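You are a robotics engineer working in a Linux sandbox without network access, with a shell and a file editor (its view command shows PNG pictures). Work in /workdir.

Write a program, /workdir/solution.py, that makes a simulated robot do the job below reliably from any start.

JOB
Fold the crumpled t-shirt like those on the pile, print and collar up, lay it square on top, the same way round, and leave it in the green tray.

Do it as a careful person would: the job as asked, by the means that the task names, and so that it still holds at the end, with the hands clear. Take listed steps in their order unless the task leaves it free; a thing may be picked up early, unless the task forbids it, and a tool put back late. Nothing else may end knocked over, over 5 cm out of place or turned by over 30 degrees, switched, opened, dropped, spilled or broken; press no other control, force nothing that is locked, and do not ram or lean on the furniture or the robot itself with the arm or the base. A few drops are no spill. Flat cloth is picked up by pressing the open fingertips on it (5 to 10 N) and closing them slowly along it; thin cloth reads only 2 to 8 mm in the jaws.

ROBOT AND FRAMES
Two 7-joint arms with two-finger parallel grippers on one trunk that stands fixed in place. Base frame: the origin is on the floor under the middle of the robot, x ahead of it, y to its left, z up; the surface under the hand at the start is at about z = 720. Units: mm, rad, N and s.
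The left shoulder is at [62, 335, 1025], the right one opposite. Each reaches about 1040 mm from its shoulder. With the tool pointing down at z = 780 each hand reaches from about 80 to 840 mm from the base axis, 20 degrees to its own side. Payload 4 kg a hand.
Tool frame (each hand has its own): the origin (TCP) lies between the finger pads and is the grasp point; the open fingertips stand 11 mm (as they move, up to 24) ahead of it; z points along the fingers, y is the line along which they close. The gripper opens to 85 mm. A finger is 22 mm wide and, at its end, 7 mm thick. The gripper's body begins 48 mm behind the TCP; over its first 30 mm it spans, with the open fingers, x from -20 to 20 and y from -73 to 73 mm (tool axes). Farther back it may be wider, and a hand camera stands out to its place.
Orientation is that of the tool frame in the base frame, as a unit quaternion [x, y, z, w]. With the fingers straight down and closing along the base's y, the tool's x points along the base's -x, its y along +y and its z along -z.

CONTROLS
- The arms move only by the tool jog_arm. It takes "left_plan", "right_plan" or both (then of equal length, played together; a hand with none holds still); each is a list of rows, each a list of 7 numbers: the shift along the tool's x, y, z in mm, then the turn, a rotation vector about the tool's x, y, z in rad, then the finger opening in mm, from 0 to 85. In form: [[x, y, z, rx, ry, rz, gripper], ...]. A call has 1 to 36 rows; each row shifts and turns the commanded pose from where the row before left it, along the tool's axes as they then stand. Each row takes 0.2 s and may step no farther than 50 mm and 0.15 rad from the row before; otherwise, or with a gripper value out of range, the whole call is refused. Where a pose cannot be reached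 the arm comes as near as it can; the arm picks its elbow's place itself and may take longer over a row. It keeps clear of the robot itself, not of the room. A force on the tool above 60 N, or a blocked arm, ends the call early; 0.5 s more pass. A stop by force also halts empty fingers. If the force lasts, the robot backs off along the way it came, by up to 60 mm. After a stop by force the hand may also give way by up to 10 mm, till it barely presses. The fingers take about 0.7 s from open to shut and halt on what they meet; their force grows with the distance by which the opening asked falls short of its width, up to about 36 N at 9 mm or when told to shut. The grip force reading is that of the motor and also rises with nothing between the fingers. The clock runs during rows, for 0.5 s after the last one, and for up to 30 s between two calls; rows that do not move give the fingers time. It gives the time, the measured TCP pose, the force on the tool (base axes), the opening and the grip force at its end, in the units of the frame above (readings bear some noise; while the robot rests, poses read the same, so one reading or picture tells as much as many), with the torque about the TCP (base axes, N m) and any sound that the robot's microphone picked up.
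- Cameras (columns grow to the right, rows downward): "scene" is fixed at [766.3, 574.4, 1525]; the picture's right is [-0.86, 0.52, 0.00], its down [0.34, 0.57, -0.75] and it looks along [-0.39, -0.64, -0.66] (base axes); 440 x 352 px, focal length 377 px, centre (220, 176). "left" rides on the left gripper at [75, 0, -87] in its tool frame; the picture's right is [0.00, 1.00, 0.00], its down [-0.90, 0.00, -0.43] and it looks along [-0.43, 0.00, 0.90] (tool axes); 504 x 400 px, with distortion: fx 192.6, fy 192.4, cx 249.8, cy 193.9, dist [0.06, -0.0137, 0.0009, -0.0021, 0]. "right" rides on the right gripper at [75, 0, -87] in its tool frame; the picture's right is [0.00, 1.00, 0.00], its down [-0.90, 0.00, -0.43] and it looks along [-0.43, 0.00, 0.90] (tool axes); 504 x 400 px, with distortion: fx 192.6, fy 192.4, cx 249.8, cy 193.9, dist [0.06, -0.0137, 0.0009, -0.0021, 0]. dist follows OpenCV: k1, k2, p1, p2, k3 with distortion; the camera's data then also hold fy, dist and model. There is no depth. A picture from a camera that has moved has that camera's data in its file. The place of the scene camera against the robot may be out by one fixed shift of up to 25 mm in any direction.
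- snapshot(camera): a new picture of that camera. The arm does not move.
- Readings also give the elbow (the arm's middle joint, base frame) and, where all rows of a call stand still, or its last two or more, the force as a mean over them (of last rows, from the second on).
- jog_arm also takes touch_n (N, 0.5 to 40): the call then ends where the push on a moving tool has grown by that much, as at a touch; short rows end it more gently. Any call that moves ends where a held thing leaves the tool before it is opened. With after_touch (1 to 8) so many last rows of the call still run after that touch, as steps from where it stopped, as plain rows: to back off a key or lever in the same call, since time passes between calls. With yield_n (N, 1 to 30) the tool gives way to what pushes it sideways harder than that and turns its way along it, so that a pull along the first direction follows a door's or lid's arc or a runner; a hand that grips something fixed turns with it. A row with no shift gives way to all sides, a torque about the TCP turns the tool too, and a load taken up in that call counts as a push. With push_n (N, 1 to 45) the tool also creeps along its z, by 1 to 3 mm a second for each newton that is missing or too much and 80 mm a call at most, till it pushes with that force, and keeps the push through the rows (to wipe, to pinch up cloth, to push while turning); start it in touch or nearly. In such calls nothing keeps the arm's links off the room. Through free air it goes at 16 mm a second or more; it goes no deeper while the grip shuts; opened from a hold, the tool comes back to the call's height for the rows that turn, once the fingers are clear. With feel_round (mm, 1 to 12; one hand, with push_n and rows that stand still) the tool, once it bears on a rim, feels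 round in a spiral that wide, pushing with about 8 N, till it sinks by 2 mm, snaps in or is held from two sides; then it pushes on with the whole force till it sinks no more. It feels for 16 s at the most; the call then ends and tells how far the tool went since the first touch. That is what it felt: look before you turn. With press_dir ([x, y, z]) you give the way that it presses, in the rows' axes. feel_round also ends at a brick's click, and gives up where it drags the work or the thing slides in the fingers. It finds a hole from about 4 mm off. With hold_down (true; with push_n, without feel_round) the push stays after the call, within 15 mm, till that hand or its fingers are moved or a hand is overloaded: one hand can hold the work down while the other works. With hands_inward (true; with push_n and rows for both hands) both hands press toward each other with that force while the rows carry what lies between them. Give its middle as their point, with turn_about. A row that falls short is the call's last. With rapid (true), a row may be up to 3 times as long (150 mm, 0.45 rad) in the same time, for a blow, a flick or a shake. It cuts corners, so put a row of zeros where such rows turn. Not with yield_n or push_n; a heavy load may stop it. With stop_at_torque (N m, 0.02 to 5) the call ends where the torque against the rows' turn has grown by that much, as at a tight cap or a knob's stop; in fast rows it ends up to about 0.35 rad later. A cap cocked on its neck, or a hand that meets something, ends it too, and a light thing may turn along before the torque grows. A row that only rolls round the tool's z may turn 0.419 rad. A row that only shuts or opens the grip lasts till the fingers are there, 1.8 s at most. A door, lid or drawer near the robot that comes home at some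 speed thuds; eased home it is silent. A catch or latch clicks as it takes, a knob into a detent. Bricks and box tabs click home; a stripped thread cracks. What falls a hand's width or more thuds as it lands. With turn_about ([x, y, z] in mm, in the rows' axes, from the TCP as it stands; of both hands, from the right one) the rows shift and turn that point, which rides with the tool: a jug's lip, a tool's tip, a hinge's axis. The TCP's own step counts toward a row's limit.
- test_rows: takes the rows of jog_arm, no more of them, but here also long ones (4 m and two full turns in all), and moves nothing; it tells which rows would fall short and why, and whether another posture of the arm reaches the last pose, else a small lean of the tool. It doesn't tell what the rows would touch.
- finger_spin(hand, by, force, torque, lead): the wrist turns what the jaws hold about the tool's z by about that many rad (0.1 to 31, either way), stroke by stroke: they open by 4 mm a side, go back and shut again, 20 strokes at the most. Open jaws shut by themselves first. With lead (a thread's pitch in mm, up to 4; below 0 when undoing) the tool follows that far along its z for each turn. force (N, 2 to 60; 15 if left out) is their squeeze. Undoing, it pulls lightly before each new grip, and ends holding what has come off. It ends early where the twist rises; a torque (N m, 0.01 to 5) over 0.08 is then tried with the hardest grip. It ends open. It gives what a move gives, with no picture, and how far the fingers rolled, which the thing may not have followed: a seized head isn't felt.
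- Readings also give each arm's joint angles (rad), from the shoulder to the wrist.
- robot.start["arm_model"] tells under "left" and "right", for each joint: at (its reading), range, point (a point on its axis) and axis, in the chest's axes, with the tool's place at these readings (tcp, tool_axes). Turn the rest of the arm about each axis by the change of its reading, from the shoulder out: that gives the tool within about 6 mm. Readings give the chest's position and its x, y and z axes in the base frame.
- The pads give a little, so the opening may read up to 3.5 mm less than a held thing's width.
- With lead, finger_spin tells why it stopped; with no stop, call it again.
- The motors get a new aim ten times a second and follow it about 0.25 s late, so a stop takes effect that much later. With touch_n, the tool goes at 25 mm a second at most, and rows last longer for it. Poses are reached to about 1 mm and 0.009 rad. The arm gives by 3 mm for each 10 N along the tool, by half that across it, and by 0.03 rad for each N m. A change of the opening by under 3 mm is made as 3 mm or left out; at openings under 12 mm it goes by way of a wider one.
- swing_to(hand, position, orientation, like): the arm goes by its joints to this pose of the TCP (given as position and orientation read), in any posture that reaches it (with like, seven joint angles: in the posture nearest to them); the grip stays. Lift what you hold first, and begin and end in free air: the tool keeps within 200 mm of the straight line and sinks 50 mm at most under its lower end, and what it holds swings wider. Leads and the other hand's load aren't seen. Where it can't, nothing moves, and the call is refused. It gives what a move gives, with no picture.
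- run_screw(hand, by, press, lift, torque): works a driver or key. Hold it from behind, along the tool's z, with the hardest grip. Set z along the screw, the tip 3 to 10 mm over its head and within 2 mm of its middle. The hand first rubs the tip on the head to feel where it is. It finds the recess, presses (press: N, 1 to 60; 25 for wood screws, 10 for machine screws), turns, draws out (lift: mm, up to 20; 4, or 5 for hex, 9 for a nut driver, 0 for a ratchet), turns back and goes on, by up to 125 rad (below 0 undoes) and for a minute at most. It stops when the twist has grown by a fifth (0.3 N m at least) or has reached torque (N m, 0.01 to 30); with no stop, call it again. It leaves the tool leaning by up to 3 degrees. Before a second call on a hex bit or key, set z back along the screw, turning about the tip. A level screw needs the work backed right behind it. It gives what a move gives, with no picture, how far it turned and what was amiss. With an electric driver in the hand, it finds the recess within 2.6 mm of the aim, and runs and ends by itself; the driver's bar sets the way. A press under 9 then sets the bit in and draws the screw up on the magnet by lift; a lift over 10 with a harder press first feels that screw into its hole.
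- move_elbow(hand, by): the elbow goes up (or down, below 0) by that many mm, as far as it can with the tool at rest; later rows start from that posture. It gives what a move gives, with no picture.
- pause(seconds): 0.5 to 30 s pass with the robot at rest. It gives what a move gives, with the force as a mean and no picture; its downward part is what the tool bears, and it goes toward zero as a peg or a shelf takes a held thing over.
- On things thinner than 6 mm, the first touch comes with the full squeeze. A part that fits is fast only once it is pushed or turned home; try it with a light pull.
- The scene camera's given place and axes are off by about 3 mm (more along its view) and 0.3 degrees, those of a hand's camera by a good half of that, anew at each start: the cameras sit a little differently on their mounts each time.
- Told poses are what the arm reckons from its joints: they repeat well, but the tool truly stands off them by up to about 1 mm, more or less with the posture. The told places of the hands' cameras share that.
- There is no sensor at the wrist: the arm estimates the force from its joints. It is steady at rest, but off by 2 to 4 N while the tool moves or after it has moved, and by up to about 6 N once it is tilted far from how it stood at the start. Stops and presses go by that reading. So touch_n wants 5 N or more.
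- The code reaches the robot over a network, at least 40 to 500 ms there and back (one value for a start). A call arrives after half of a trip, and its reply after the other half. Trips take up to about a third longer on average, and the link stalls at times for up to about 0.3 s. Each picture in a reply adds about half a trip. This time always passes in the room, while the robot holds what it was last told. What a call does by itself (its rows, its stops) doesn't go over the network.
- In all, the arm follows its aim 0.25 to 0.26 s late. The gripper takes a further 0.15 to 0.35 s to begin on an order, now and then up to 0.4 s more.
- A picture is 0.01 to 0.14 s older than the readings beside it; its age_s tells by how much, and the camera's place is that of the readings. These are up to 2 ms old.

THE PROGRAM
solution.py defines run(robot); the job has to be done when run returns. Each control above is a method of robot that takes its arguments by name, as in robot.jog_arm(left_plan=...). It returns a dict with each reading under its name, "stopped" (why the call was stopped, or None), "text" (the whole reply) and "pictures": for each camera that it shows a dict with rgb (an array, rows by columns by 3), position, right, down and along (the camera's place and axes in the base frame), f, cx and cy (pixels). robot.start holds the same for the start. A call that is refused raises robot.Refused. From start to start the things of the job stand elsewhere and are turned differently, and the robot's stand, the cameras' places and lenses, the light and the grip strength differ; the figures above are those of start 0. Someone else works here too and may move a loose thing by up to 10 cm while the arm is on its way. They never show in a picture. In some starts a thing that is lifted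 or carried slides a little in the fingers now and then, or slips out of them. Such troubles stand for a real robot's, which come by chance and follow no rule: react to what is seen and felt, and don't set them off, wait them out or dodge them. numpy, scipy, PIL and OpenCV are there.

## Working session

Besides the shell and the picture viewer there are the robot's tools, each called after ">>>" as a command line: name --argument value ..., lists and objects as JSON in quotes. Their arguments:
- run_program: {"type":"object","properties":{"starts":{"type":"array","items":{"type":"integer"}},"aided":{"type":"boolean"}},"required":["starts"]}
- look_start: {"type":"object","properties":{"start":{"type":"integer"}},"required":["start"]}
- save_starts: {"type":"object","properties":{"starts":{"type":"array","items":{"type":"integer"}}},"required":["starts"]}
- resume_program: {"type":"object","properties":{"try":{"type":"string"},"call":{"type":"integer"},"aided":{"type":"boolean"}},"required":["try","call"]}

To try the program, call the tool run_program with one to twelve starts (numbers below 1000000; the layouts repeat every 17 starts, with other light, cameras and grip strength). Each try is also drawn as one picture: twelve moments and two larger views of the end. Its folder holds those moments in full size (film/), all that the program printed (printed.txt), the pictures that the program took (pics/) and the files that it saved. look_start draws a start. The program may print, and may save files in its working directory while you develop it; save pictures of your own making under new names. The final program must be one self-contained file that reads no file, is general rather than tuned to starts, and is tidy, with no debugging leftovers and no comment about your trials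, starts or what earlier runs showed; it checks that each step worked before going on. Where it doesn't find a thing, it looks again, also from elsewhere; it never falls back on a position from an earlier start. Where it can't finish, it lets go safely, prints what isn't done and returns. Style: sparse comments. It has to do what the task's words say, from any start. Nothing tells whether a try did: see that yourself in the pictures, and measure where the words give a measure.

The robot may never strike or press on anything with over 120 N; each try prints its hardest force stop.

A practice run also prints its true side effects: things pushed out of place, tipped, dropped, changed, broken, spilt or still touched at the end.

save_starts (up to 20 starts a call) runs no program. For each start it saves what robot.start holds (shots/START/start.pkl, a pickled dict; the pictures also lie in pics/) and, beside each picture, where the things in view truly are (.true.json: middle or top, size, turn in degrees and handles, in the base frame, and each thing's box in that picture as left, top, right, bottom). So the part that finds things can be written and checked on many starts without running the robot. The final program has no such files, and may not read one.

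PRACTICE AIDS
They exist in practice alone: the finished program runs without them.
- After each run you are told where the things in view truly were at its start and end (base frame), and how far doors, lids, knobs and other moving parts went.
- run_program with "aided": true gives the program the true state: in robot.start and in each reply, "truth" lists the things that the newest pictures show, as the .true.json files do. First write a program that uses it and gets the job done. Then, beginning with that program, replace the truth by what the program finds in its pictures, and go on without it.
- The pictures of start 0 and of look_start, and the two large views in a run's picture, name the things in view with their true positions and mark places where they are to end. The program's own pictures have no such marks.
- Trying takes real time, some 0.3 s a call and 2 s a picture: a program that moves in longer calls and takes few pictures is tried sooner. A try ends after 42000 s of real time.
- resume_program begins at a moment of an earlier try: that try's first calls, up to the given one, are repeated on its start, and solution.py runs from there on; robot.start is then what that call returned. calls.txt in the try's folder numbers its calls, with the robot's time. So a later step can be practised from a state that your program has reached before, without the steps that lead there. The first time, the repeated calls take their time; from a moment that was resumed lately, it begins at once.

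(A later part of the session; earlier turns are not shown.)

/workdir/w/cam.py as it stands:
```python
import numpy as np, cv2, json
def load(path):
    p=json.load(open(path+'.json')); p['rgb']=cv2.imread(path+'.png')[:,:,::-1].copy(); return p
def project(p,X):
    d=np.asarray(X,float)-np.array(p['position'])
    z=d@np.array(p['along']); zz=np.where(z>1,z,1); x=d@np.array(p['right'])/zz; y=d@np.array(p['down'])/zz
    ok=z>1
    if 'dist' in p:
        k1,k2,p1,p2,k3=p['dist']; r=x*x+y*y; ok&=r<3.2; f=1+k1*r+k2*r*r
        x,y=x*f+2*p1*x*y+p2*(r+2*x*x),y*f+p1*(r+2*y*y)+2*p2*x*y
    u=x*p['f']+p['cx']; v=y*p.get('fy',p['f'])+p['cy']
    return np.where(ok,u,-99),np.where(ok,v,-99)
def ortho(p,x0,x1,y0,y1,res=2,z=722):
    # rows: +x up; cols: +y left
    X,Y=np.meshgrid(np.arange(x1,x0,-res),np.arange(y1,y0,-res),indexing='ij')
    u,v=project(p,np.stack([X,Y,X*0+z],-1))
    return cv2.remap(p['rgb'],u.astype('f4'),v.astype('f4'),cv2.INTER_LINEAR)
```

```bash
cd /workdir; cat src/c_shirt.py src/d_plan.py src/debug.py
```

```text
# ---------------------------------------------------------------- the shirt's shape
# Shirt coordinates: from its middle toward the collar, and to the left of that.

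HEM, ARMPIT, CUFF, SLEEVE = (-194, 143), (29, 145), (29, 178), (86, 224)
SHOULDER_TIP, NECK, BAR = (162, 119), (196, 48), (108, 0)
HALF_OUTLINE = np.array([HEM, ARMPIT, CUFF, SLEEVE, (138, 160), SHOULDER_TIP, NECK, (185, 0)], float)
HOME = np.array([600.0, 0.0])
HOLDS = {'hem': (HEM, (0.8, -0.6)), 'shoulders': (SHOULDER_TIP, (-0.92, -0.4)), 'sleeves': (SLEEVE, (0, -1))}


def beads(ring, spacing):
    """Evenly spaced points on a counter-clockwise ring, and the inward way at each."""
    loop = np.vstack([ring, ring[:1]])
    run = np.append(0, np.cumsum(np.linalg.norm(np.diff(loop, axis=0), axis=1)))
    marks = np.arange(0, run[-1], spacing)

    def at(shift):
        return np.stack([np.interp(marks + shift, run, column, period=run[-1]) for column in loop.T], 1)

    tangent = at(10) - at(-10)
    tangent /= np.maximum(np.linalg.norm(tangent, axis=1, keepdims=True), 1e-6)
    return (at(-3) + at(0) + at(3)) / 3, tangent[:, ::-1] * [-1, 1]


class Pattern:
    """The outline of the flat shirt, its sides folded in to these distances from the middle."""

    def __init__(self, left=np.inf, right=np.inf):
        whole = painted(np.vstack([HALF_OUTLINE * [1, -1], HALF_OUTLINE[-2::-1]]) + HOME)
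        mask = whole & (GRID[..., 1] < left) & (GRID[..., 1] > -right)
        self.depth = cv2.GaussianBlur(depth_in(mask), (0, 0), 1.5)
        self.slope = np.stack(np.gradient(self.depth, CELL), -1)
        self.rim = beads(outline(mask), 5)[0] - HOME

    def likeness(self, points, inward):
        """For edge points in shirt coordinates: how well each lies on the outline, and how deep inside it."""
        depth = sample(self.depth, points + HOME)
        agrees = (sample(self.slope, points + HOME) * inward).sum(-1) > 0.6
        return agrees * np.clip(1.15 - np.abs(depth) / 20, 0, 1), depth

    def score(self, points, inward):
        match, depth = self.likeness(points, inward)
        return match.mean(-1) - 0.5 * (depth < -22).mean(-1)

    def refined(self, edge, inward, centre, angle):
        for _ in range(12):
            frame = frame_of(heading(angle))
            points = (edge - centre) @ frame.T
            match, depth = self.likeness(points, inward @ frame.T)
            slope = sample(self.slope, points + HOME)
            rates = np.column_stack([slope, (slope * points[:, ::-1] * [-1, 1]).sum(1) / 150])
            step = np.linalg.solve(rates.T * match @ rates + np.eye(3), rates.T @ (match * depth))
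            centre, angle = centre + step[:2] @ frame, angle + step[2] / 150
        frame = frame_of(heading(angle))
        return self.score((edge - centre) @ frame.T, inward @ frame.T), centre, angle


class Shirt:
    """The cloth on the table, and the place of the pattern that explains most of its edge."""

    def __init__(self, views, mask, pattern, near=None):
        self.views, self.mask, self.pattern, self.depth = views, mask, pattern, depth_in(mask)
        self.edge, inward = beads(outline(mask), 5)
        self.bar = print_bar(print_marks(views, mask, TABLE + 4))
        middle, shifts = middle_of(mask), np.mgrid[-168:169:14, -168:169:14].reshape(2, -1).T
        guesses = []
        for angle in np.radians(np.arange(0, 360, 6)) if near is None else angle_of(near) + np.radians(np.arange(-30, 31, 6)):
            frame = frame_of(heading(angle))
            scores = pattern.score((self.edge[::4] - middle) @ frame.T + shifts[:, None], inward[::4] @ frame.T)
            scores += self.bar_bonus(middle - shifts @ frame, angle)
            guesses.append((scores.max(), middle - shifts[scores.argmax()] @ frame, angle))
        guesses.sort(key=lambda guess: -guess[0])
        fits = [pattern.refined(self.edge, inward, *guess[1:]) for guess in guesses[:14]]
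        self.score, self.centre, angle = max(((score + self.bar_bonus(centre, angle), centre, angle)
                                              for score, centre, angle in fits), key=lambda fit: fit[0])
        self.way = heading(angle)
        self.frame = frame_of(self.way)

    def bar_bonus(self, centre, angle):
        if self.bar is None:
            return 0
        return 0.12 * (np.linalg.norm(centre + BAR[0] * heading(angle) - self.bar, axis=-1) < 24)

    def place(self, point):
        return self.centre + np.asarray(point) @ self.frame

    def local(self, points):
        return (points - self.centre) @ self.frame.T

    def exposure(self, hold):
        """Mean distance of the pattern's edge from the cloth's edge, round the worse of the two places to hold."""
        rim = self.pattern.rim
        return max(np.abs(sample(self.depth, self.place(rim[np.linalg.norm(rim - point, axis=1) < 45]))).mean()
                   for point in np.multiply(HOLDS[hold][0], [[1, 1], [1, -1]]))

    def flaw(self):
        """Greatest distance between the edges of the pattern and the cloth; sleeves may be curled."""
        rim = self.pattern.rim
        body = rim[(rim[:, 0] < ARMPIT[0] - 10) | (np.abs(rim[:, 1]) < 130)]
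        return -float(min(sample(self.depth, self.place(body)).min(),
                          sample(self.pattern.depth, self.local(self.edge) + HOME).min()))

    def wrinkles(self):
        """Depth of the darkest shading on the body."""
        spots = np.stack(np.mgrid[-170:165:2, -120:121:2], -1)
        light = np.mean([view.read('light', view.pixels(self.place(spots), TABLE + 4)) for view in self.views], 0)
        shade = cv2.GaussianBlur(light, (0, 0), 8) - cv2.GaussianBlur(light, (0, 0), 2)
        return np.percentile(shade[(spots[..., 0] < 10) | (np.abs(spots[..., 1]) < 85)], 99)

    def flat_on_its_face(self, leeway):
        across = self.local(self.edge)[:, 1]
        return (self.bar is None and self.flaw() < 20 * leeway and self.wrinkles() < 0.055 * leeway ** 2
                and min(across.max(), -across.min()) > ARMPIT[1] + 15)

    def grip_at(self, point, inward, bite, **options):
        """A grip on the cloth's edge nearest to a point of the pattern."""
        inward = unit(inward) @ self.frame
        target = self.place(point) - 8 * inward
        return Grip(self.edge[np.linalg.norm(self.edge - target, axis=1).argmin()], inward, bite, **options)

    def grips(self, hold):
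        point, inward = HOLDS[hold]
        return [self.grip_at(np.multiply(point, [1, side]), np.multiply(inward, [1, side]), 22) for side in (1, -1)]

    def ends(self):
        """Grips at the two places of the edge that lie farthest apart."""
        spans = np.linalg.norm(self.edge[:, None] - self.edge, axis=2)
        return [tip_grip(self.mask, self.edge[i]) for i in np.unravel_index(spans.argmax(), spans.shape)]


def tip_grip(mask, tip, **options):
    points = GRID[mask]
    return Grip(tip, unit(points[np.linalg.norm(points - tip, axis=1) < 40].mean(0) - tip), 22, **options)


def loose_tips(mask, **options):
    """Grips on the parts that stick out farthest from a heap, best first."""
    edge, _ = beads(outline(mask), 5)
    reach = np.linalg.norm(edge - middle_of(mask), axis=1) - 0.7 * sample(depth_in(opened(mask, 100)), edge)
    peaks = np.flatnonzero(reach == ndimage.maximum_filter1d(reach, 15, mode='wrap'))
    return [tip_grip(mask, edge[i], **options) for i in sorted(peaks, key=lambda i: -reach[i])]
# ---------------------------------------------------------------- planning
# A station is (pace, the held points as x, y, z, how far they have turned since the pinch).

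FAST, CARRY, SLOW = 110, 80, 36
PARK = {hand: pose((470, 400 * SIDE[hand]), 1040, 0, gap=85) for hand in HANDS}
STAGE = np.array([(a * x, b * y) for x, y in ((235, 0), (225, 70), (205, 140), (140, 185), (74, 222), (0, 222), (90, 70))
                  for a in (1, -1) for b in (1, -1)], float)


class Grip:
    """A pinch `bite` mm inside an edge: one finger pins the cloth, the other sweeps the edge up to it."""

    def __init__(self, edge, inward, bite, z=TABLE, swivel=1.6):
        self.point, self.inward, self.gap, self.z, self.swivel = edge + bite * inward, inward, bite + 20, z, swivel

    def opening(self, shut):
        """The open pose from which the fingers close to this one."""
        closing = axes(shut)[:, 1]
        shift = -self.gap / 2 * (closing[:2] @ self.inward) * closing
        return altered(shut, shift[:2], shift[2], gap=self.gap)

    def poses(self, hand, walls):
        """Costs and poses of the ways to pinch here."""
        for off, half_turns in itertools.product((0, 0.35, -0.35, 0.7, -0.7, 1.1, -1.1, 1.5), range(-2, 2)):
            yaw = angle_of(self.inward) + off + np.pi * (half_turns + 0.5)
            if abs(off) > self.swivel or twist(hand, self.point, yaw) > 2.55:
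                continue
            shut = pose(self.point, self.z, yaw)
            try:
                shut[4:6] = leaned(hand, self.opening(leaned(hand, shut, True)), True)[4:6]
            except Trouble:
                continue
            knuckles = self.opening(shut)[:2] + np.outer(np.linspace(-1, 1, 7), left_of(heading(yaw))) * (self.gap / 2 + 20)
            if walls is None or sample(walls, knuckles).min() > 14:
                yield 0.7 * abs(off) + math.hypot(*shut[4:6]), shut


class Carry:
    """The best way to pinch at the grips and take them through the stations of one of the paths."""

    def __init__(self, at, grips, paths, walls):
        poses = {(hand, i): list(grip.poses(hand, walls)) for hand in HANDS for i, grip in enumerate(grips)}
        best = np.inf
        for hands, (path, extra) in itertools.product(itertools.permutations(HANDS, len(grips)), paths):
            try:
                cost, shut, legs = self.tried(at, hands, path, poses)
            except Trouble:
                continue
            if cost + extra < best:
                best, self.grips, self.shut, self.legs = cost + extra, dict(zip(hands, grips)), shut, legs
        if best == np.inf:
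            raise NoWay('the hands cannot make the move')
        self.cost = best  #D
        log('carry', list(self.grips), best, *self.shut.values())  #D

    @staticmethod
    def tried(at, hands, path, poses):
        if len(hands) == 2:
            for _, points, _ in path:
                line = SIDE[hands[0]] * (points[0, :2] - points[1, :2])
                if unit(line) @ left_of(facing(points[:, :2].mean(0))) < -0.45:
                    raise Trouble('the arms would cross')
        total, shut = 0, dict(PARK)
        for i, hand in enumerate(hands):
            options = []
            for cost, p in poses[hand, i]:
                wound = max(twist(hand, points[i], p[3] + turn) for _, points, turn in path)
                toward = unit(path[0][1][1 - i, :2] - p[:2]) @ heading(p[3]) if len(hands) == 2 else 0
                lean = leaned(hand, pose(path[-1][1][i], path[-1][1][i, 2], 0))[4:6]
                under = max(0, -lean @ heading(p[3] + path[-1][2]))
                if wound < 2.55 and under < 0.35:
                    options.append((cost + 0.08 * abs(p[3] - at[hand][3]) + 0.15 * toward + under, p))
            if not options:
                raise Trouble('no pinch suits')
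            cost, shut[hand] = min(options, key=lambda option: option[0])
            total += cost
        wanted, shut = shut, settled(shut, True)
        total += sum(dist(shut[hand], wanted[hand]) for hand in hands)
        legs = [(pace, {hand: pose(points[i], points[i, 2], shut[hand][3] + turn) for i, hand in enumerate(hands)})
                for pace, points, turn in path]
        leans = [max(math.hypot(*p[4:6]) for p in settled({**PARK, **goal}).values()) for _, goal in legs]
        return total + 0.5 * max(leans) + leans[-1] + 0.15 * abs(path[-1][2]), shut, legs


def lay_path(grips, end, travel, turn, hang, floor=TABLE, drag=55, slack=0, rise=35):
    """Lift what hangs from the grips, turn it, and draw it out along `travel` till they are round `end`."""
    points = np.array([grip.point for grip in grips])
    middle = points.mean(0)
    spread = points - middle
    taut = spread * (1 + slack / max(dist(points[0], points[-1]), 1))
    start, top = end - (hang + drag) * travel, floor + hang + rise

    def station(pace, centre, z, share, offsets=taut):
        return pace, np.column_stack([centre + offsets @ frame_of(heading(share * turn)), np.full(len(grips), z)]), share * turn

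    path = [station(SLOW, middle, grips[0].z + 35, 0, spread), station(CARRY, middle, top, 0)]
    path += [station(CARRY, middle + k * (start - 20 * travel - middle), top, k) for k in (0.25, 0.5, 0.75, 1)]
    return path + [station(SLOW, start - 10 * travel, floor + hang + 10, 1),
                   station(SLOW, start + 0.3 * hang * travel, floor + 0.75 * hang, 1),
                   station(SLOW, end - 30 * travel, floor + 35, 1), station(SLOW, end, floor + 12, 1)]


def fold_path(grips, goals, landing, arch=0.36):
    """Arcs that bring the grips over to their goals."""
    path = []
    for phase in np.linspace(0, np.pi, 9)[1:]:
        share = (1 - np.cos(phase)) / 2
        rows = [(*(grip.point + share * (goal - grip.point)),
                 grip.z + share * (landing - grip.z) + np.sin(phase) * (arch * dist(goal, grip.point) + 4))
                for grip, goal in zip(grips, goals)]
        path.append((60, np.array(rows), 0))
    return path


def strain(centres, way):
    """How far the hands would have to stretch or cramp to fold a shirt that lies at these centres."""
    frame, cost = frame_of(way), 0
    near = -np.sign(frame[1, 0])
    for hand in HANDS:
        if SIDE[hand] * way[1] > 0:
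            own = [(74, 205), (74, -205), (165, -110 * near), (-110, 70 * near)]
        else:
            own = [(-180, 125), (-180, -125), (140, 100 * near)]
        reach = np.linalg.norm(centres[:, None] + own @ frame - SHOULDER[hand][:2], axis=2)
        cost += 0.5 * np.clip(reach.max(1) - 670, 0, None) + 0.6 * np.clip(280 - reach.min(1), 0, None)
    return cost


def stages(table):
    """Costs, centres and long ways of the places on the table where the hands could spread and fold the shirt."""
    centres, on_table, found = np.mgrid[400:701:12, -300:421:12].reshape(2, -1).T, depth_in(table), []
    for angle in np.radians(np.arange(40, 141, 10)):
        way = heading(angle)
        cost = crowding(on_table, centres[:, None] + STAGE @ frame_of(way), 29)
        cost += 70 * np.abs(angle - np.pi / 2 - np.arctan2(centres[:, 1], centres[:, 0]))
        cost += 0.03 * np.linalg.norm(centres - [510, 0], axis=1) + 0.25 * np.clip(np.abs(centres[:, 1]) - 100, 0, None)
        cost += np.minimum(strain(centres, way), strain(centres, -way))
        found.append(np.column_stack([cost, centres, np.tile(way, (len(cost), 1))]))
    found = np.vstack(found)
    found = found[found[:, 0].argsort()[:4000]]
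    return found[:, 0], found[:, 1:3], found[:, 3:]


def crowding(room, outlines, margin):
    return 0.3 * np.clip(margin - sample(room, outlines).min(-1), 0, None) ** 2


def slides(mask, table):
    """The shifts that keep the basket or the tray on the table and within one hand's reach."""
    rim, middle, on_table = outline(mask)[::5], middle_of(mask), depth_in(table)
    shifts = [np.array([x, side * y], float) for x in (0, -70, 70, 140) for side in (1, -1) for y in range(80, 561, 30)]
    return [np.zeros(2)] + [
        shift for shift in shifts if sample(on_table, rim + shift).min() > -15
        and any(dist(middle, shoulder[:2]) < 760 and 340 < dist(middle + shift, shoulder[:2]) < 660 for shoulder in SHOULDER.values())]


def arrange(table, bins):
    """How far to slide the basket and then the tray aside, and the centre and long way of the stage that this leaves."""
    base, centres, ways = stages(table)
    outlines = centres[:, None] + STAGE[:, :1] * ways[:, None] + STAGE[:, 1:] * ways[:, None, ::-1] * [-1, 1]
    room, costs = {kind: -depth_in(mask) for kind, mask in bins.items()}, {}
    for kind, margin, effort in (('basket', 46, 15), ('tray', 54, 25)):
        costs[kind] = [(shift, crowding(room[kind], outlines - shift, margin) + effort * shift.any() + 0.03 * math.hypot(*shift))
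                       for shift in slides(bins[kind], table)]
    rim, steps, options = outline(bins['basket'])[::8], np.linspace(0.25, 1, 4)[:, None, None], []
    for (first, one), (second, other) in itertools.product(costs['basket'], costs['tray']):
        if (first.any() and sample(room['tray'], rim + steps * first).min() < 20
                or second.any() and sample(room['tray'], rim + first - steps * second).min() < 20):
            continue
        total = base + one + other
        options.append((total.min(), {'basket': first, 'tray': second}, centres[total.argmin()], ways[total.argmin()]))
    log('arrange', *[min(options, key=lambda option: option[0])[0], options[0][0]])  #D
    return min(options, key=lambda option: option[0])[1:]


def rim_hold(kind, box, centre, turn, heap):
    """The hand, and its poses on the rim before and after it slides a container to this centre and turns it."""
    off_cloth, turned, options = -depth_in(heap), frame_of(heading(turn)), []
    for normal, half in zip((*frame_of(box.way), *-frame_of(box.way)), np.tile(box.size / 2, 2)):
        for along, hand in itertools.product((0, -35, 35, -70, 70), HANDS):
            arm = (half - 3) * normal + along * left_of(normal)
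            spot, goal = box.centre + arm, centre + arm @ turned
            if sample(off_cloth, spot) < 24 or max(spot[0], goal[0]) > FAR - 60:
                continue
            for cost, p in Grip(spot, -normal, 0, RIM[kind] - 22, swivel=0).poses(hand, None):
                end = pose(goal, p[2], p[3] + turn, p[4:6] @ turned)
                if reachable(hand, end) and twist(hand, goal, end[3]) < 2.55:
                    lever = abs(arm @ left_of(unit(centre - box.centre)))
                    away = max(dist(xy, (450, 300 * SIDE[hand])) for xy in (spot, goal))
                    options.append((cost + 0.1 * abs(p[3]) + 0.003 * lever + 0.002 * away, hand, p, end))
    if not options:
        raise NoWay(f'the {kind} cannot be slid there')
    return min(options, key=lambda option: option[0])[1:]


import time as _time, os as _os
_T = {'real': _time.time(), 't': 0}
VARIANT = {}
def debug_start(robot):
    _os.makedirs('/tmp/variants', exist_ok=True)
    for n in range(9999):
        try: _os.mkdir('/tmp/variants/%d' % n); break
        except FileExistsError: pass
    VARIANT.update(end=(-1, 1)[n % 2], drag=(25, 70)[n // 2 % 2], arch=(0.36, 0.26)[n % 3 == 0])
    log('VARIANT', VARIANT)
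def _f(v): return ' '.join(str(int(round(x))) if abs(x) > 9 else '%.2f' % x for x in np.nan_to_num(np.ravel(v), posinf=9999))
def log(*a):
    with open('log.txt', 'a') as f: print(*[_f(x) if isinstance(x, (np.ndarray, float, np.floating)) else x for x in a], file=f)
def log_move(arms, track, options):
    L = arms.state; now = _time.time()
    log(' . t%.1f dt%.1f r%.0f n%d' % (L['t'], L['t'] - _T['t'], now - _T['real'], len(track)), *[
        '%s[%s e%.0f F%s w%.1f g%.0f el%.0f]' % (h[0], _f(g[:4])+' l%.2f' % math.hypot(*g[4:6]), dist(arms.measured(h, g[3], 0)[:3], g[:3]), ','.join('%.0f' % x for x in arms.force(h)), arms.width(h), arms.squeeze(h), dist(L[h + '_elbow'], skeleton(h, g)[1])) for h, g in track[-1].items()], (L['stopped'] or '')[:90])
    log('  joints', *[' '.join('%.2f' % x for x in L[h + '_joint angles']) + ' |' for h in HANDS])
    _T.update(real=now, t=L['t'])
    for ln in L['text'].split('\n'):
        if ln and not ln.startswith(('t:', 'left_', 'right_', 'chest', 'left joints', 'right joints', 'stopped', 'stops so far')): log('    >', ln[:250])
def log_snap(camera, reply):
    for x in reply.get('truth') or []:
        if x['name'] == 'yellow t-shirt' and camera != 'scene':
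            line = ' '.join('%s=%s' % (k, _f(v) if not isinstance(v, str) else v) for k, v in x.items() if k not in ('name', 'box', 'corners'))
            if line != _T.get('line'): log('  truth', line)
            _T['line'] = line
```

```bash
cd /workdir; for d in runs/008_start*; do echo "== $d"; egrep '^(VARIANT|EMPTY|stage|slid|MOVE|SHIRT|FOLDED|BUNDLE|pile|pinched|carried|TROUBLE|SWING|ELBOW)' $d/log.txt | cut -c1-170; done
```

```text
== runs/008_start51
VARIANT {'end': 1, 'drag': 70, 'arch': 0.36}
EMPTY 0.00 22
pile 649 -452 2.28 187 169 764 10 -0.37
stage 70 200 448 0.00 1.57 tray 0.00 0.00
slid basket -1.22 0.08 -0.00
MOVE tip
ELBOW left 38
ELBOW right 52
pinched 3.50 9
carried 3.50
SHIRT 0.38 548 -18 -0.90 flaw 201 wr 38 area 57680 bar None hem 31 shoulders 199 sleeves 182
MOVE ends
ELBOW right 15
pinched 3.50 2.90 11 6.60
carried 3.50 2.90
SHIRT 0.69 496 -10 0.03 flaw 89 wr 20 area 96032 bar None hem 2.20 shoulders 63 sleeves 6.07
MOVE hem
pinched 2.90 2.60 7.50 7.40
carried 2.90 2.60
SHIRT 0.88 447 -2.13 1.59 flaw 8.99 wr 2.38 area 115392 bar None hem 4.78 shoulders 3.00 sleeves 40
pinched 2.60 3.50 30 30
carried 2.60 3.50
FOLDED 0.87 455 -2.25 1.57 flaw 10
ELBOW right 28
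pinched 1.90 2.90 20 30
carried 1.90 2.90
FOLDED 0.97 458 -2.68 1.57 flaw 7.40
ELBOW left 20
ELBOW right 45
pinched 3.50 0.60 22 0.00
TROUBLE a pinch came up empty
slid basket 0.75 -1.05 0.01
== runs/008_start52
VARIANT {'end': -1, 'drag': 70, 'arch': 0.26}
EMPTY 0.00 31
pile 737 -163 2.99 187 167 768 8.81 0.02
stage 0.00 0.00 484 24 1.57 tray -70 -260
slid tray -1.82 -4.58 0.00
MOVE tip
ELBOW left 12
pinched 3.50 12
carried 3.50
SHIRT 0.63 603 12 3.09 flaw 241 wr 157 area 60176 bar 499 6.04 hem 225 shoulders 3.18 sleeves 19
MOVE shoulders
ELBOW right 13
pinched 3.20 3.20 18 11
carried 3.20 2.70
SHIRT 0.81 502 53 1.68 flaw 7.40 wr 11 area 111748 bar None hem 4.20 shoulders 3.29 sleeves 35
MOVE hem
pinched 2.70 2.40 16 10
carried 2.70 2.40
SHIRT 0.89 484 24 1.56 flaw 6.19 wr 2.77 area 114448 bar None hem 2.75 shoulders 1.46 sleeves 32
pinched 1.90 2.70 40 8.30
carried 1.90 2.70
FOLDED 0.88 488 23 1.56 flaw 7.40
pinched 2.40 4.10 40 40
carried 2.40 4.10
FOLDED 0.92 487 22 1.58 flaw 8.99
ELBOW right 31
pinched 3.20 3.20 38 10
carried 3.20 2.70
BUNDLE 489 -76 -1.55 187 176 5.44 6.08
pile 667 -428 3.00 187 168 768 10 -0.17
ELBOW right 19
pinched 3.50 40
carried 3.50
slid tray -0.87 -2.79 0.00
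== runs/008_start53
VARIANT {'end': 1, 'drag': 70, 'arch': 0.26}
EMPTY 0.00 29
pile 674 -721 2.33 185 166 764 10 -1.03
stage 0.00 -230 484 84 1.75 tray 0.00 0.00
slid basket 0.80 0.40 0.00
MOVE tip
ELBOW right 44
pinched 4.00 8.00
carried 3.60
SHIRT 0.45 381 68 0.03 flaw 234 wr 31 area 55936 bar None hem 221 shoulders 18 sleeves 10
MOVE ends
pinched 2.70 2.30 11 9.00
carried 2.70 2.30
SHIRT 0.54 600 88 2.67 flaw 203 wr 149 area 73428 bar None hem 190 shoulders 6.66 sleeves 21
MOVE shoulders
pinched 2.70 3.10 10 17
carried 2.30 3.10
SHIRT 0.89 480 103 1.77 flaw 10 wr 4.25 area 115528 bar None hem 4.55 shoulders 3.70 sleeves 20
ELBOW right 14
pinched 2.30 2.70 37 3.70
carried 2.30 2.70
FOLDED 0.91 480 104 1.76 flaw 7.79
pinched 2.30 3.10 37 13
carried 2.30 3.10
FOLDED 0.97 482 104 1.77 flaw 8.99
pinched 3.60 0.00 15 0.00
TROUBLE a pinch came up empty
slid basket -1.10 0.70 0.00
== runs/008_start54
VARIANT {'end': -1, 'drag': 70, 'arch': 0.36}
EMPTY 0.00 29
pile 621 209 -1.96 183 169 764 9 -0.63
stage 0.00 0.00 472 -84 1.40 tray 70 110
slid tray 2.07 2.70 0.00
MOVE tip
ELBOW left 35
pinched 3.10 6.20
carried 2.80
SHIRT 0.41 428 -71 -2.71 flaw 195 wr 55 area 50928 bar None hem 89 shoulders 181 sleeves 148
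MOVE ends
pinched 2.80 2.80 37 10
carried 2.80 2.80
SHIRT 0.79 550 -91 -2.63 flaw 177 wr 79 area 87036 bar 457 -149 hem 163 shoulders 6.56 sleeves 6.02
MOVE shoulders
pinched 3.10 2.80 37 10
carried 3.10 2.40
SHIRT 0.76 496 -57 1.43 flaw 15 wr 9 area 108168 bar None hem 6.20 shoulders 6.34 sleeves 62
MOVE hem
pinched 3.10 2.40 15 12
carried 3.10 2.40
SHIRT 0.92 474 -84 1.40 flaw 12 wr 3.03 area 118204 bar None hem 3.91 shoulders 2.54 sleeves 26
ELBOW left 35
pinched 2.40 3.50 37 37
carried 2.40 3.50
FOLDED 0.89 480 -84 1.39 flaw 10
ELBOW right 32
pinched 2.10 2.40 28 26
carried 2.10 2.40
FOLDED 0.75 478 -84 1.38 flaw 33
ELBOW left 74
pinched 0.00 3.50 0.60 4.90
TROUBLE a pinch came up empty
SWING right
slid tray 1.49 2.58 0.00
== runs/008_start55
VARIANT {'end': 1, 'drag': 25, 'arch': 0.36}
EMPTY 0.00 29
pile 682 -385 1.88 185 171 760 10 -0.25
stage 70 140 472 84 1.75 tray 0.00 0.00
slid basket -0.10 1.70 0.00
MOVE tip
ELBOW left 55
ELBOW right 30
pinched 4.30 9.00
carried 4.30
SHIRT 0.53 599 85 -2.97 flaw 243 wr 161 area 58092 bar 493 60 hem 230 shoulders 2.54 sleeves 29
MOVE shoulders
pinched 3.20 3.20 16 14
carried 3.20 3.20
SHIRT 0.85 468 123 1.77 flaw 14 wr 5.19 area 113252 bar None hem 5.24 shoulders 5.74 sleeves 42
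pinched 2.00 3.20 35 11
carried 2.00 3.50
FOLDED 0.77 475 124 1.75 flaw 13
pinched 2.00 3.50 36 13
carried 2.00 3.50
FOLDED 0.93 477 125 1.76 flaw 14
pinched 2.30 2.90 12 7.60
carried 2.30 2.30
BUNDLE 495 29 -1.39 185 187 -3.48 -0.94
pile 682 -385 1.88 186 171 760 10 -0.24
TROUBLE the hands cannot make the move
slid basket 1.90 1.70 0.00
== runs/008_start56
VARIANT {'end': -1, 'drag': 25, 'arch': 0.36}
EMPTY 0.00 22
pile 698 -488 0.37 184 169 764 9 -0.48
stage 0.00 110 520 -84 1.40 tray 0.00 0.00
slid basket 0.56 -1.67 -0.00
MOVE tip
ELBOW right 40
pinched 2.90 8.10
carried 2.90
SHIRT 0.42 427 -40 -0.46 flaw 270 wr 23 area 50908 bar None hem 258 shoulders 13 sleeves 46
MOVE ends
ELBOW left 44
pinched 3.10 3.10 12 11
carried 3.10 3.10
SHIRT 0.81 597 -91 -2.64 flaw 178 wr 54 area 87420 bar 504 -146 hem 163 shoulders 4.96 sleeves 5.86
MOVE shoulders
ELBOW left 36
ELBOW right 170
pinched 2.90 2.90 9.00 9
carried 2.90 2.90
SHIRT 0.77 511 -107 -1.75 flaw 13 wr 10 area 109584 bar None hem 4.71 shoulders 2.90 sleeves 40
MOVE hem
pinched 3.10 3.10 8.00 8.00
carried 3.10 3.10
SHIRT 0.89 523 -82 -1.73 flaw 10 wr 2.31 area 114256 bar None hem 3.64 shoulders 3.22 sleeves 29
pinched 2.30 3.90 23 7.60
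carried 2.30 3.90
FOLDED 0.87 518 -81 -1.76 flaw 13
pinched 2.30 4.40 30 10
carried 2.30 4.40
FOLDED 0.81 523 -81 -1.75 flaw 12
ELBOW left 24
pinched 3.60 0.00 8.70 0.70
TROUBLE a pinch came up empty
slid basket -1.29 -2.88 -0.00
== runs/008_start58
VARIANT {'end': -1, 'drag': 25, 'arch': 0.26}
EMPTY 0.00 35
pile 755 -350 2.59 186 167 760 9 -0.41
stage -70 350 556 96 1.75 tray 0.00 0.00
slid basket -1.76 1.75 -0.00
MOVE tip
ELBOW left 30
ELBOW right 27
pinched 2.70 6.80
carried 2.70
SHIRT 0.42 485 102 1.43 flaw 219 wr 17 area 51176 bar None hem 207 shoulders 71 sleeves 152
MOVE ends
pinched 3.10 2.40 15 11
carried 3.10 2.40
SHIRT 0.72 635 135 -2.33 flaw 191 wr 126 area 80604 bar 562 51 hem 177 shoulders 3.30 sleeves 5.66
MOVE shoulders
pinched 2.40 2.40 17 29
carried 2.40 2.40
SHIRT 0.75 557 120 1.77 flaw 10 wr 10 area 107172 bar None hem 4.55 shoulders 5.68 sleeves 55
MOVE hem
pinched 2.40 2.40 13 14
carried 2.40 2.40
SHIRT 0.88 558 99 1.75 flaw 9.00 wr 3.60 area 114072 bar None hem 2.27 shoulders 4.56 sleeves 31
ELBOW left 20
pinched 2.00 2.40 42 12
carried 2.00 2.40
FOLDED 0.95 558 98 1.75 flaw 8.99
pinched 2.40 3.10 42 11
carried 2.40 3.10
FOLDED 0.81 553 95 1.76 flaw 13
ELBOW left 86
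pinched 3.10 3.70 15 14
carried 3.10 3.70
BUNDLE 568 -0.57 -1.39 180 165 5.73 11
pile 756 -351 2.60 181 162 768 10 -0.63
pinched 4.40 27
carried 3.70
slid basket 1.68 0.55 -0.00
== runs/008_start59
VARIANT {'end': -1, 'drag': 70, 'arch': 0.36}
EMPTY 0.00 21
pile 548 -289 0.48 187 170 764 7.86 0.41
stage 0.00 140 508 84 1.75 tray 0.00 -80
slid basket -0.46 -0.53 -0.00
slid tray 0.26 0.11 -0.00
MOVE tip
ELBOW left 79
ELBOW right 17
pinched 3.50 12
carried 3.30
SHIRT 0.60 624 93 -2.96 flaw 240 wr 168 area 60212 bar 516 65 hem 226 shoulders 3.80 sleeves 22
MOVE shoulders
pinched 2.90 3.50 10 8.80
carried 2.90 3.50
SHIRT 0.81 510 130 1.79 flaw 17 wr 10 area 112512 bar None hem 6.13 shoulders 9 sleeves 33
MOVE hem
ELBOW right 139
pinched 2.90 2.00 21 4.60
carried 2.90 2.00
SHIRT 0.85 501 83 1.75 flaw 12 wr 3.30 area 112724 bar None hem 5.26 shoulders 3.36 sleeves 33
ELBOW right 213
pinched 2.40 3.30 19 21
carried 2.40 3.30
FOLDED 0.84 505 83 1.72 flaw 12
pinched 2.40 4.00 19 13
carried 2.40 3.50
FOLDED 0.91 505 82 1.74 flaw 15
ELBOW left 18
ELBOW right 34
pinched 3.50 3.50 8.80 7.60
carried 3.50 3.30
BUNDLE 520 -13 -1.41 187 178 8.07 -0.75
pile 548 -368 0.47 185 170 764 8.21 0.30
ELBOW right 22
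pinched 4.00 27
carried 3.50
slid tray 0.55 0.19 -0.00
slid basket 0.32 1.45 -0.00
== runs/008_start60
VARIANT {'end': 1, 'drag': 25, 'arch': 0.26}
EMPTY 0.00 25
pile 572 -418 -0.26 184 166 764 7.13 0.68
stage 140 290 556 72 1.75 tray 0.00 0.00
slid basket -2.40 -2.80 0.00
MOVE tip
ELBOW left 163
ELBOW right 35
pinched 5.60 8.10
carried 4.10
SHIRT 0.54 665 87 -3.09 flaw 286 wr 172 area 31864 bar None hem 273 shoulders 39 sleeves 150
MOVE tip
pinched 2.00 10
carried 2.00
SHIRT 0.37 642 116 1.92 flaw 216 wr 30 area 50728 bar None hem 202 shoulders 32 sleeves 140
MOVE ends
pinched 2.80 3.20 11 31
carried 2.40 3.20
SHIRT 0.78 639 89 2.62 flaw 187 wr 137 area 82084 bar 545 138 hem 174 shoulders 1.58 sleeves 5.78
MOVE shoulders
ELBOW left 197
ELBOW right 17
pinched 2.80 2.80 9 11
carried 2.80 2.40
SHIRT 0.73 569 102 1.76 flaw 15 wr 19 area 107388 bar None hem 5.95 shoulders 5.75 sleeves 60
MOVE hem
pinched 3.20 2.40 6.70 31
carried 3.20 2.40
SHIRT 0.86 553 72 1.76 flaw 12 wr 1.87 area 112764 bar None hem 5.20 shoulders 2.98 sleeves 26
ELBOW left 24
pinched 2.40 3.20 31 26
carried 2.40 3.20
FOLDED 0.79 560 72 1.73 flaw 9
pinched 2.40 4.30 31 25
carried 2.40 4.10
FOLDED 0.88 560 72 1.73 flaw 9
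ELBOW left 71
pinched 3.60 3.20 10 5.10
carried 3.60 2.80
BUNDLE 574 -23 -1.37 180 173 3.25 -7.43
pile 573 -418 -0.26 185 165 764 6.77 0.79
ELBOW right 46
pinched 4.10 30
carried 4.10
slid basket 2.80 1.60 0.00
== runs/008_start62
VARIANT {'end': -1, 'drag': 25, 'arch': 0.36}
EMPTY 0.00 30
pile 492 -170 0.52 188 173 764 8.03 -0.08
stage 0.00 0.00 460 0.00 1.57 tray 140 -230
slid tray -0.21 -1.45 -0.00
MOVE tip
ELBOW left 17
pinched 3.60 11
carried 3.60
SHIRT 0.38 428 25 1.12 flaw 185 wr 23 area 56940 bar None hem 172 shoulders 69 sleeves 153
MOVE ends
ELBOW left 18
pinched 3.60 2.00 12 36
carried 3.60 2.00
SHIRT 0.70 507 -11 0.04 flaw 109 wr 24 area 92856 bar None hem 2.51 shoulders 78 sleeves 4.60
MOVE hem
ELBOW left 18
pinched 2.90 2.00 10 37
carried 2.90 2.00
SHIRT 0.90 460 -3.20 1.58 flaw 6.19 wr 2.56 area 115928 bar None hem 2.49 shoulders 2.62 sleeves 25
pinched 2.30 4.30 37 37
carried 2.30 4.30
FOLDED 0.82 470 -5.09 1.54 flaw 8.99
pinched 2.00 4.00 37 38
carried 2.00 4.00
FOLDED 0.85 467 -5.15 1.57 flaw 11
ELBOW left 62
pinched 4.00 2.30 5.40 10
carried 3.60 2.30
BUNDLE 464 -102 -1.60 179 181 14 -0.61
pile 632 -401 0.51 185 170 768 8.90 -0.42
ELBOW right 26
pinched 4.00 11
carried 4.00
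slid tray 1.27 -0.53 -0.01
== runs/008_start64
VARIANT {'end': 1, 'drag': 25, 'arch': 0.36}
EMPTY 0.00 15
pile 654 -394 0.43 186 171 756 8.75 -0.22
stage 0.00 230 640 60 1.57 tray 0.00 0.00
slid basket 0.15 -1.44 -0.00
MOVE tip
ELBOW left 67
pinched 3.50 6.00
carried 3.50
SHIRT 0.35 550 55 -0.04 flaw 241 wr 61 area 46588 bar None hem 227 shoulders 21 sleeves 8.81
MOVE ends
ELBOW right 20
pinched 3.50 2.70 13 5.20
carried 3.10 2.70
SHIRT 0.55 749 35 2.51 flaw 207 wr 148 area 72988 bar None hem 193 shoulders 8.99 sleeves 16
MOVE shoulders
pinched 3.10 2.00 2.00 22
carried 2.30 2.00
SHIRT 0.81 634 74 1.58 flaw 12 wr 2.99 area 111552 bar None hem 3.95 shoulders 6.78 sleeves 28
ELBOW left 32
ELBOW right 56
pinched 2.30 4.70 22 9
carried 2.30 3.90
FOLDED 0.82 639 75 1.57 flaw 12
ELBOW left 76
pinched 2.30 3.10 17 22
carried 2.30 3.10
FOLDED 0.71 642 75 1.54 flaw 38
pinched 0.80 5.10 5.20 6.40
TROUBLE a pinch came up empty
slid basket 1.26 1.26 -0.01
== runs/008_start66
VARIANT {'end': 1, 'drag': 70, 'arch': 0.36}
EMPTY 0.00 34
pile 663 -745 -2.95 188 173 760 9 -0.85
stage 0.00 200 556 -96 1.40 tray 0.00 0.00
slid basket 0.52 0.91 -0.00
MOVE tip
ELBOW left 24
ELBOW right 27
pinched 2.90 42
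carried 2.90
SHIRT 0.45 646 -118 2.90 flaw 228 wr 89 area 55540 bar None hem 215 shoulders 37 sleeves 5.49
MOVE ends
pinched 3.20 2.60 18 5.90
carried 3.20 2.90
SHIRT 0.70 605 -118 -0.14 flaw 100 wr 22 area 94172 bar None hem 2.18 shoulders 76 sleeves 5.08
MOVE hem
ELBOW right 63
pinched 2.90 2.90 19 13
carried 2.90 2.60
SHIRT 0.88 559 -93 -1.71 flaw 10 wr 2.18 area 115200 bar None hem 3.75 shoulders 2.32 sleeves 34
pinched 0.00 4.50 34 20
TROUBLE a pinch came up empty
slid basket -0.15 0.94 -0.00
```

```bash
cd /workdir; for s in 51 53 54 56 64 66; do echo "== $s"; grep -n -B12 -A3 'TROUBLE a pinch' runs/008_start$s/log.txt | grep -v joints | cut -c1-220; done
```

```text
== 51
144-ELBOW left 20
145- . t138.2 dt1.6 r4 n1 l[522 174 850 0.00 l0.18 e1 F-0,1,-0 w48.3 g0 el34] r[385 183 850 0.00 l0.18 e2 F1,0,-1 w48.3 g0 el142] 
147-ELBOW right 45
148- . t140.2 dt2.0 r5 n1 l[522 174 850 0.00 l0.18 e1 F-0,1,-0 w48.3 g0 el34] r[385 183 850 0.00 l0.18 e3 F2,0,1 w48.3 g0 el53] 
150- . t142.4 dt2.2 r33 n4 l[522 174 720 0.00 l0.18 e3 F-1,-1,7 w48.6 g2 el36] r[385 183 720 0.00 l0.18 e2 F1,-2,3 w48.3 g0 el47] 
152- . t144.1 dt1.7 r48 n5 r[385 159 720 0.00 l0.18 e7 F1,1,8 w3.5 g22 el46] l[522 150 721 0.00 l0.18 e5 F-1,2,10 w0.6 g0 el34] 
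154-pinched 3.50 0.60 22 0.00
155:TROUBLE a pinch came up empty
156- . t147.2 dt3.1 r88 n1 l[522 150 721 0.00 l0.18 e6 F1,1,3 w30.4 g0 el34] r[385 159 720 0.00 l0.18 e7 F2,-1,1 w30.1 g0 el45] 
158- . t148.5 dt1.3 r23 n3 l[522 150 900 0.00 l0.18 e2 F-0,-0,-2 w30.4 g0 el28] r[385 163 900 0.00 l0.19 e6 F4,-0,0 w30.4 g0 el47] 
== 53
131- . t121.3 dt2.8 r12 n5 l[368 260 1120 0.13 l0.20 e1 F-1,0,-2 w85.3 g0 el44] r[413 -77 1120 0.13 l0.20 e3 F1,-0,0 w85.3 g0 el50] 
133-  truth centre=479 111 727 top_z=754 own_corners=550 -73 738 482 -81 734 489 192 727 492 175 742 lies_open=0.56 neck=442 286 722
134-FOLDED 0.97 482 104 1.77 flaw 8.99
135-carry ['right', 'left'] 0.71 516 266 720 0.20 -0.18 -0.04 0.00 383 239 720 0.20 0.18 0.04 0.00
136- . t124.3 dt3.0 r10 n4 l[511 289 850 0.20 l0.19 e2 F-0,-1,-2 w48.1 g0 el74] r[378 262 850 0.20 l0.19 e3 F1,0,0 w48.1 g0 el86] 
138- . t125.7 dt1.4 r19 n4 l[511 289 720 0.20 l0.19 e3 F-2,0,2 w48.1 g1 el75] r[378 262 720 0.20 l0.19 e2 F0,0,4 w48.3 g1 el90] 
140- . t127.4 dt1.7 r57 n5 r[383 239 720 0.20 l0.19 e5 F1,3,8 w3.6 g15 el93] l[516 266 720 0.20 l0.19 e6 F-1,2,6 w0.0 g0 el74] 
142-pinched 3.60 0.00 15 0.00
143:TROUBLE a pinch came up empty
144- . t130.2 dt2.8 r101 n1 l[516 266 720 0.20 l0.19 e6 F-0,0,-0 w30.0 g0 el76] r[383 239 720 0.20 l0.19 e5 F2,-0,2 w29.6 g0 el92] 
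146- . t131.6 dt1.4 r21 n3 l[516 266 900 0.20 l0.19 e2 F-1,0,-1 w30.0 g0 el64] r[383 239 900 0.20 l0.19 e3 F-1,1,1 w29.6 g0 el86] 
== 54
160-FOLDED 0.75 478 -84 1.38 flaw 33
161-carry ['right', 'left'] 0.90 558 54 720 -0.19 -0.21 0.04 0.00 438 91 720 -0.19 0.21 -0.04 0.00
162- . t160.7 dt4.0 r11 n5 l[562 77 850 -0.19 l0.27 e2 F0,-3,0 w47.9 g0 el155] r[443 115 850 -0.19 l0.27 e1 F-1,-1,-1 w48.3 g0 el174] 
164-ELBOW left 74
165- . t163.2 dt2.5 r6 n1 l[562 77 850 -0.19 l0.27 e2 F1,-0,0 w47.9 g0 el35] r[443 115 850 -0.19 l0.27 e1 F-1,-1,-1 w47.9 g0 el174] 
167- . t165.7 dt2.5 r27 n5 l[562 77 720 -0.19 l0.22 e1 F0,-1,1 w47.9 g0 el35] r[443 115 720 -0.19 l0.22 e3 F-1,-1,3 w48.3 g1 el172] 
169- . t167.4 dt1.7 r36 n5 r[438 91 720 -0.19 l0.22 e6 F1,2,6 w0.0 g1 el175] l[558 54 720 -0.19 l0.22 e4 F1,3,7 w3.5 g5 el32] 
171-pinched 0.00 3.50 0.60 4.90
172:TROUBLE a pinch came up empty
173- . t170.4 dt3.0 r53 n1 l[558 54 720 -0.19 l0.22 e4 F3,0,-0 w30.4 g0 el33] r[438 91 720 -0.19 l0.22 e6 F-1,1,1 w30.1 g0 el174] 
175- . t172.4 dt2.0 r23 n3 l[558 54 900 -0.19 l0.30 e4 F3,-1,-2 w30.4 g0 el31] r[441 93 900 -0.19 l0.30 e6 F0,-0,-0 w30.1 g0 el178] 
== 56
160-FOLDED 0.81 523 -81 -1.75 flaw 12
161-carry ['right', 'left'] 0.74 428 -218 720 -0.18 0.18 -0.03 0.00 559 -250 720 -0.18 -0.18 0.03 0.00
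162- . t157.6 dt3.3 r9 n4 l[424 -242 850 -0.18 l0.18 e2 F1,-1,2 w48.4 g0 el95] r[555 -273 850 -0.18 l0.18 e1 F1,-0,0 w48.4 g0 el32] 
164-ELBOW left 24
165- . t159.2 dt1.6 r4 n1 l[424 -242 850 -0.18 l0.18 e2 F0,-0,2 w48.4 g0 el55] r[555 -273 850 -0.18 l0.18 e1 F1,0,0 w48.4 g0 el32] 
167- . t160.7 dt1.5 r12 n4 l[424 -242 720 -0.18 l0.18 e4 F2,0,4 w48.9 g0 el54] r[555 -273 720 -0.18 l0.18 e1 F1,1,4 w48.4 g1 el33] 
169- . t162.4 dt1.7 r35 n5 r[559 -250 720 -0.18 l0.18 e3 F-2,-2,6 w3.6 g9 el33] l[428 -218 720 -0.18 l0.18 e6 F2,-3,8 w0.0 g1 el55] 
171-pinched 3.60 0.00 8.70 0.70
172:TROUBLE a pinch came up empty
173- . t165.4 dt3.0 r61 n1 l[428 -218 720 -0.18 l0.18 e7 F1,-1,2 w29.9 g0 el55] r[559 -250 720 -0.18 l0.18 e4 F-1,0,2 w30.4 g0 el33] 
175- . t166.9 dt1.5 r28 n3 l[426 -222 900 -0.18 l0.18 e8 F1,-0,1 w29.9 g0 el53] r[559 -250 900 -0.18 l0.18 e1 F1,0,1 w30.4 g0 el28] 
== 64
142- . t125.7 dt2.8 r7 n6 l[536 237 1120 0.08 l0.20 e3 F-1,-2,-0 w85.0 g0 el16] r[563 -102 1120 0.08 l0.20 e1 F-1,0,-0 w85.0 g0 el105] 
144-  truth centre=633 79 728 top_z=771 own_corners=681 -116 734 603 -117 734 594 150 731 674 183 743 lies_open=0.51 neck=630 259 722
145-FOLDED 0.71 642 75 1.54 flaw 38
146-carry ['right', 'left'] 1.00 697 218 720 -0.04 -0.02 0.00 0.00 580 235 720 -0.04 0.47 -0.02 0.00
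147- . t128.7 dt3.0 r9 n5 l[697 242 850 -0.04 l0.21 e2 F0,1,-2 w48.0 g0 el10] r[580 259 850 -0.04 l0.60 e1 F-0,-1,-2 w48.4 g0 el86] 
149- . t130.2 dt1.5 r22 n5 l[697 242 720 -0.04 l0.02 e3 F-1,1,2 w48.0 g1 el27] r[580 259 720 -0.04 l0.47 e5 F-2,0,5 w48.8 g1 el59] 
151- . t131.9 dt1.7 r60 n5 r[580 235 720 -0.04 l0.47 e9 F-0,4,6 w0.8 g5 el74] l[697 218 720 -0.04 l0.02 e4 F-0,2,6 w5.1 g6 el27] 
153-pinched 0.80 5.10 5.20 6.40
154:TROUBLE a pinch came up empty
155- . t134.9 dt3.0 r94 n1 l[697 218 720 -0.04 l0.02 e4 F-1,-1,0 w30.4 g0 el27] r[580 235 720 -0.04 l0.47 e9 F1,0,-1 w30.0 g0 el73] 
157- . t136.2 dt1.3 r27 n3 l[697 218 900 -0.04 l0.20 e4 F1,1,-1 w30.4 g0 el5] r[580 239 900 -0.03 l0.60 e10 F0,-1,-0 w30.0 g0 el89] 
== 66
100- . t92.2 dt2.5 r5 n5 l[486 83 1120 -0.11 l0.20 e2 F0,0,0 w85.1 g0 el8] r[448 -255 1120 -0.11 l0.20 e3 F-0,1,-2 w85.1 g0 el3] 
102-  truth centre=557 -104 725 top_z=755 own_corners=455 109 732 727 66 724 704 -194 721 381 -143 722 lies_open=0.95 neck=532 -280 722
103-SHIRT 0.88 559 -93 -1.71 flaw 10 wr 2.18 area 115200 bar None hem 3.75 shoulders 2.32 sleeves 34
104-carry ['left', 'right'] 0.25 713 58 720 1.43 -0.04 -0.30 0.00 694 -215 720 -1.71 0.00 0.00 0.00
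105- . t95.6 dt3.4 r9 n5 l[731 55 850 1.43 l0.32 e1 F0,0,-1 w35.8 g0 el23] r[715 -219 850 -1.71 l0.00 e3 F0,1,-1 w44.2 g0 el41] 
107- . t97.2 dt1.6 r23 n5 l[731 55 720 1.43 l0.30 e4 F1,1,6 w35.8 g1 el18] r[715 -219 720 -1.71 l0.00 e3 F0,1,4 w44.5 g1 el47] 
109- . t98.7 dt1.5 r54 n5 l[713 58 720 1.43 l0.30 e6 F3,-1,7 w0.0 g34 el24] r[694 -215 720 -1.71 l0.00 e6 F2,0,5 w4.5 g20 el50] 
111-pinched 0.00 4.50 34 20
112:TROUBLE a pinch came up empty
113- . t101.7 dt3.0 r87 n1 l[713 58 720 1.43 l0.30 e6 F1,-1,0 w30.1 g0 el24] r[694 -215 720 -1.71 l0.00 e5 F1,1,2 w29.4 g0 el51] 
115- . t102.8 dt1.1 r20 n3 l[716 58 900 1.43 l0.31 e7 F1,0,-2 w30.1 g0 el21] r[694 -215 900 -1.71 l0.00 e2 F0,-0,-1 w29.4 g0 el43] 
```

```bash
cd /workdir; cat w/seq.py w/m.py w/o.py; ls runs/008_start51 runs/008_start51/pics | head -100
```

```text
# seq.py out cols scale run... : ortho maps of every two-hand look on the cloth
import sys; sys.path.insert(0,'/workdir/w')
from S import *
import re
def looks(run):
    fs=sorted(glob.glob(f'/workdir/runs/{run}/pics/*.png')); out=[]
    for a,b in zip(fs,fs[1:]):
        if a.endswith('left.png') and b.endswith('right.png') and int(os.path.basename(b)[:3])==int(os.path.basename(a)[:3])+1 and int(os.path.basename(a)[:3])>5: out.append((a[:-4],b[:-4]))
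    return out
def stage(run):
    for l in open(f'/workdir/runs/{run}/log.txt'):
        if l.startswith('stage'): return np.array([float(x) for x in l.split()[3:5]])
if __name__=='__main__':
    out,cols,scale=sys.argv[1],int(sys.argv[2]),float(sys.argv[3]); T=[]
    for run in sys.argv[4:]:
        sel=None
        if ':' in run: run,sel=run.split(':'); sel=[int(x) for x in sel.split(',')]
        c=stage(run); L=looks(run)
        for k,(a,b) in enumerate(L):
            if sel is not None and k not in sel and k-len(L) not in sel: continue
            m=rgbmap(load(a),724).astype(float); n=rgbmap(load(b),724).astype(float)
            w=np.clip(0.5+(GRID[...,1]-c[1])/60,0,1)[...,None]
            T.append(crop((m*w+n*(1-w)).astype('u1'),c,270,270,scale,f'{run[4:]} #{k}'))
    tile(T,cols,out)
import sys,cv2,numpy as np
# usage: m.py out cols scale files...
out,cols,sc=sys.argv[1],int(sys.argv[2]),float(sys.argv[3])
ims=[]
for f in sys.argv[4:]:
    im=cv2.imread(f); 
    im=cv2.resize(im,(int(504*sc),int(400*sc)),interpolation=cv2.INTER_CUBIC if sc>1 else cv2.INTER_AREA)
    cv2.putText(im,f.split('/')[-1][:-4],(3,14),0,0.45,(255,255,255),1); ims.append(im)
while len(ims)%cols: ims.append(ims[0]*0)
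cv2.imwrite(out,np.vstack([np.hstack(ims[i:i+cols]) for i in range(0,len(ims),cols)]))
import sys; sys.path.insert(0,'w')
from cam import *
# o.py out cols x0 x1 y0 y1 res files(no ext)
a=sys.argv; cols=int(a[2]); x0,x1,y0,y1,res=map(float,a[3:8]); T=[]
for f in a[8:]:
    f=f.replace('.png',''); z=724
    if '@' in f: f,z=f.split('@'); z=float(z)
    o=ortho(load(f),x0,x1,y0,y1,res,z)
    for x in range(int(np.ceil(x0/100))*100,int(x1),100): o[int((x1-x)/res)-1,::6]=255; cv2.putText(o,str(x),(0,int((x1-x)/res)-3),0,.35,(255,255,255))
    for y in range(int(np.ceil(y0/100+.01))*100,int(y1),100): o[::6,int((y1-y)/res)]=255; cv2.putText(o,str(y),(int((y1-y)/res),o.shape[0]-3),0,.35,(255,255,255))
    cv2.putText(o,f.split('/')[1][4:]+' '+f.split('/')[-1],(25,14),0,.45,(255,255,255)); T.append(o)
while len(T)%cols: T.append(T[0]*0)
cv2.imwrite(a[1],np.vstack([np.hstack(T[i:i+cols]) for i in range(0,len(T),cols)])[:,:,::-1])
runs/008_start51:
calls.txt
film
film.png
log.txt
pics
printed.txt
solution.py

runs/008_start51/pics:
000_left.json
000_left.png
000_right.json
000_right.png
000_scene.json
000_scene.png
005_left.json
005_left.png
006_right.json
006_right.png
008_right.json
008_right.png
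010_right.json
010_right.png
013_left.json
013_left.png
015_left.json
015_left.png
024_left.json
024_left.png
026_left.json
026_left.png
028_left.json
028_left.png
031_left.json
031_left.png
042_scene.json
042_scene.png
046_left.json
046_left.png
047_right.json
047_right.png
055_scene.json
055_scene.png
059_left.json
059_left.png
060_right.json
060_right.png
067_scene.json
067_scene.png
071_left.json
071_left.png
072_right.json
072_right.png
078_scene.json
078_scene.png
081_left.json
081_left.png
082_right.json
082_right.png
090_scene.json
090_scene.png
093_left.json
093_left.png
094_right.json
094_right.png
105_left.json
105_left.png
108_left.json
108_left.png
116_left.json
116_left.png
118_left.json
118_left.png
```

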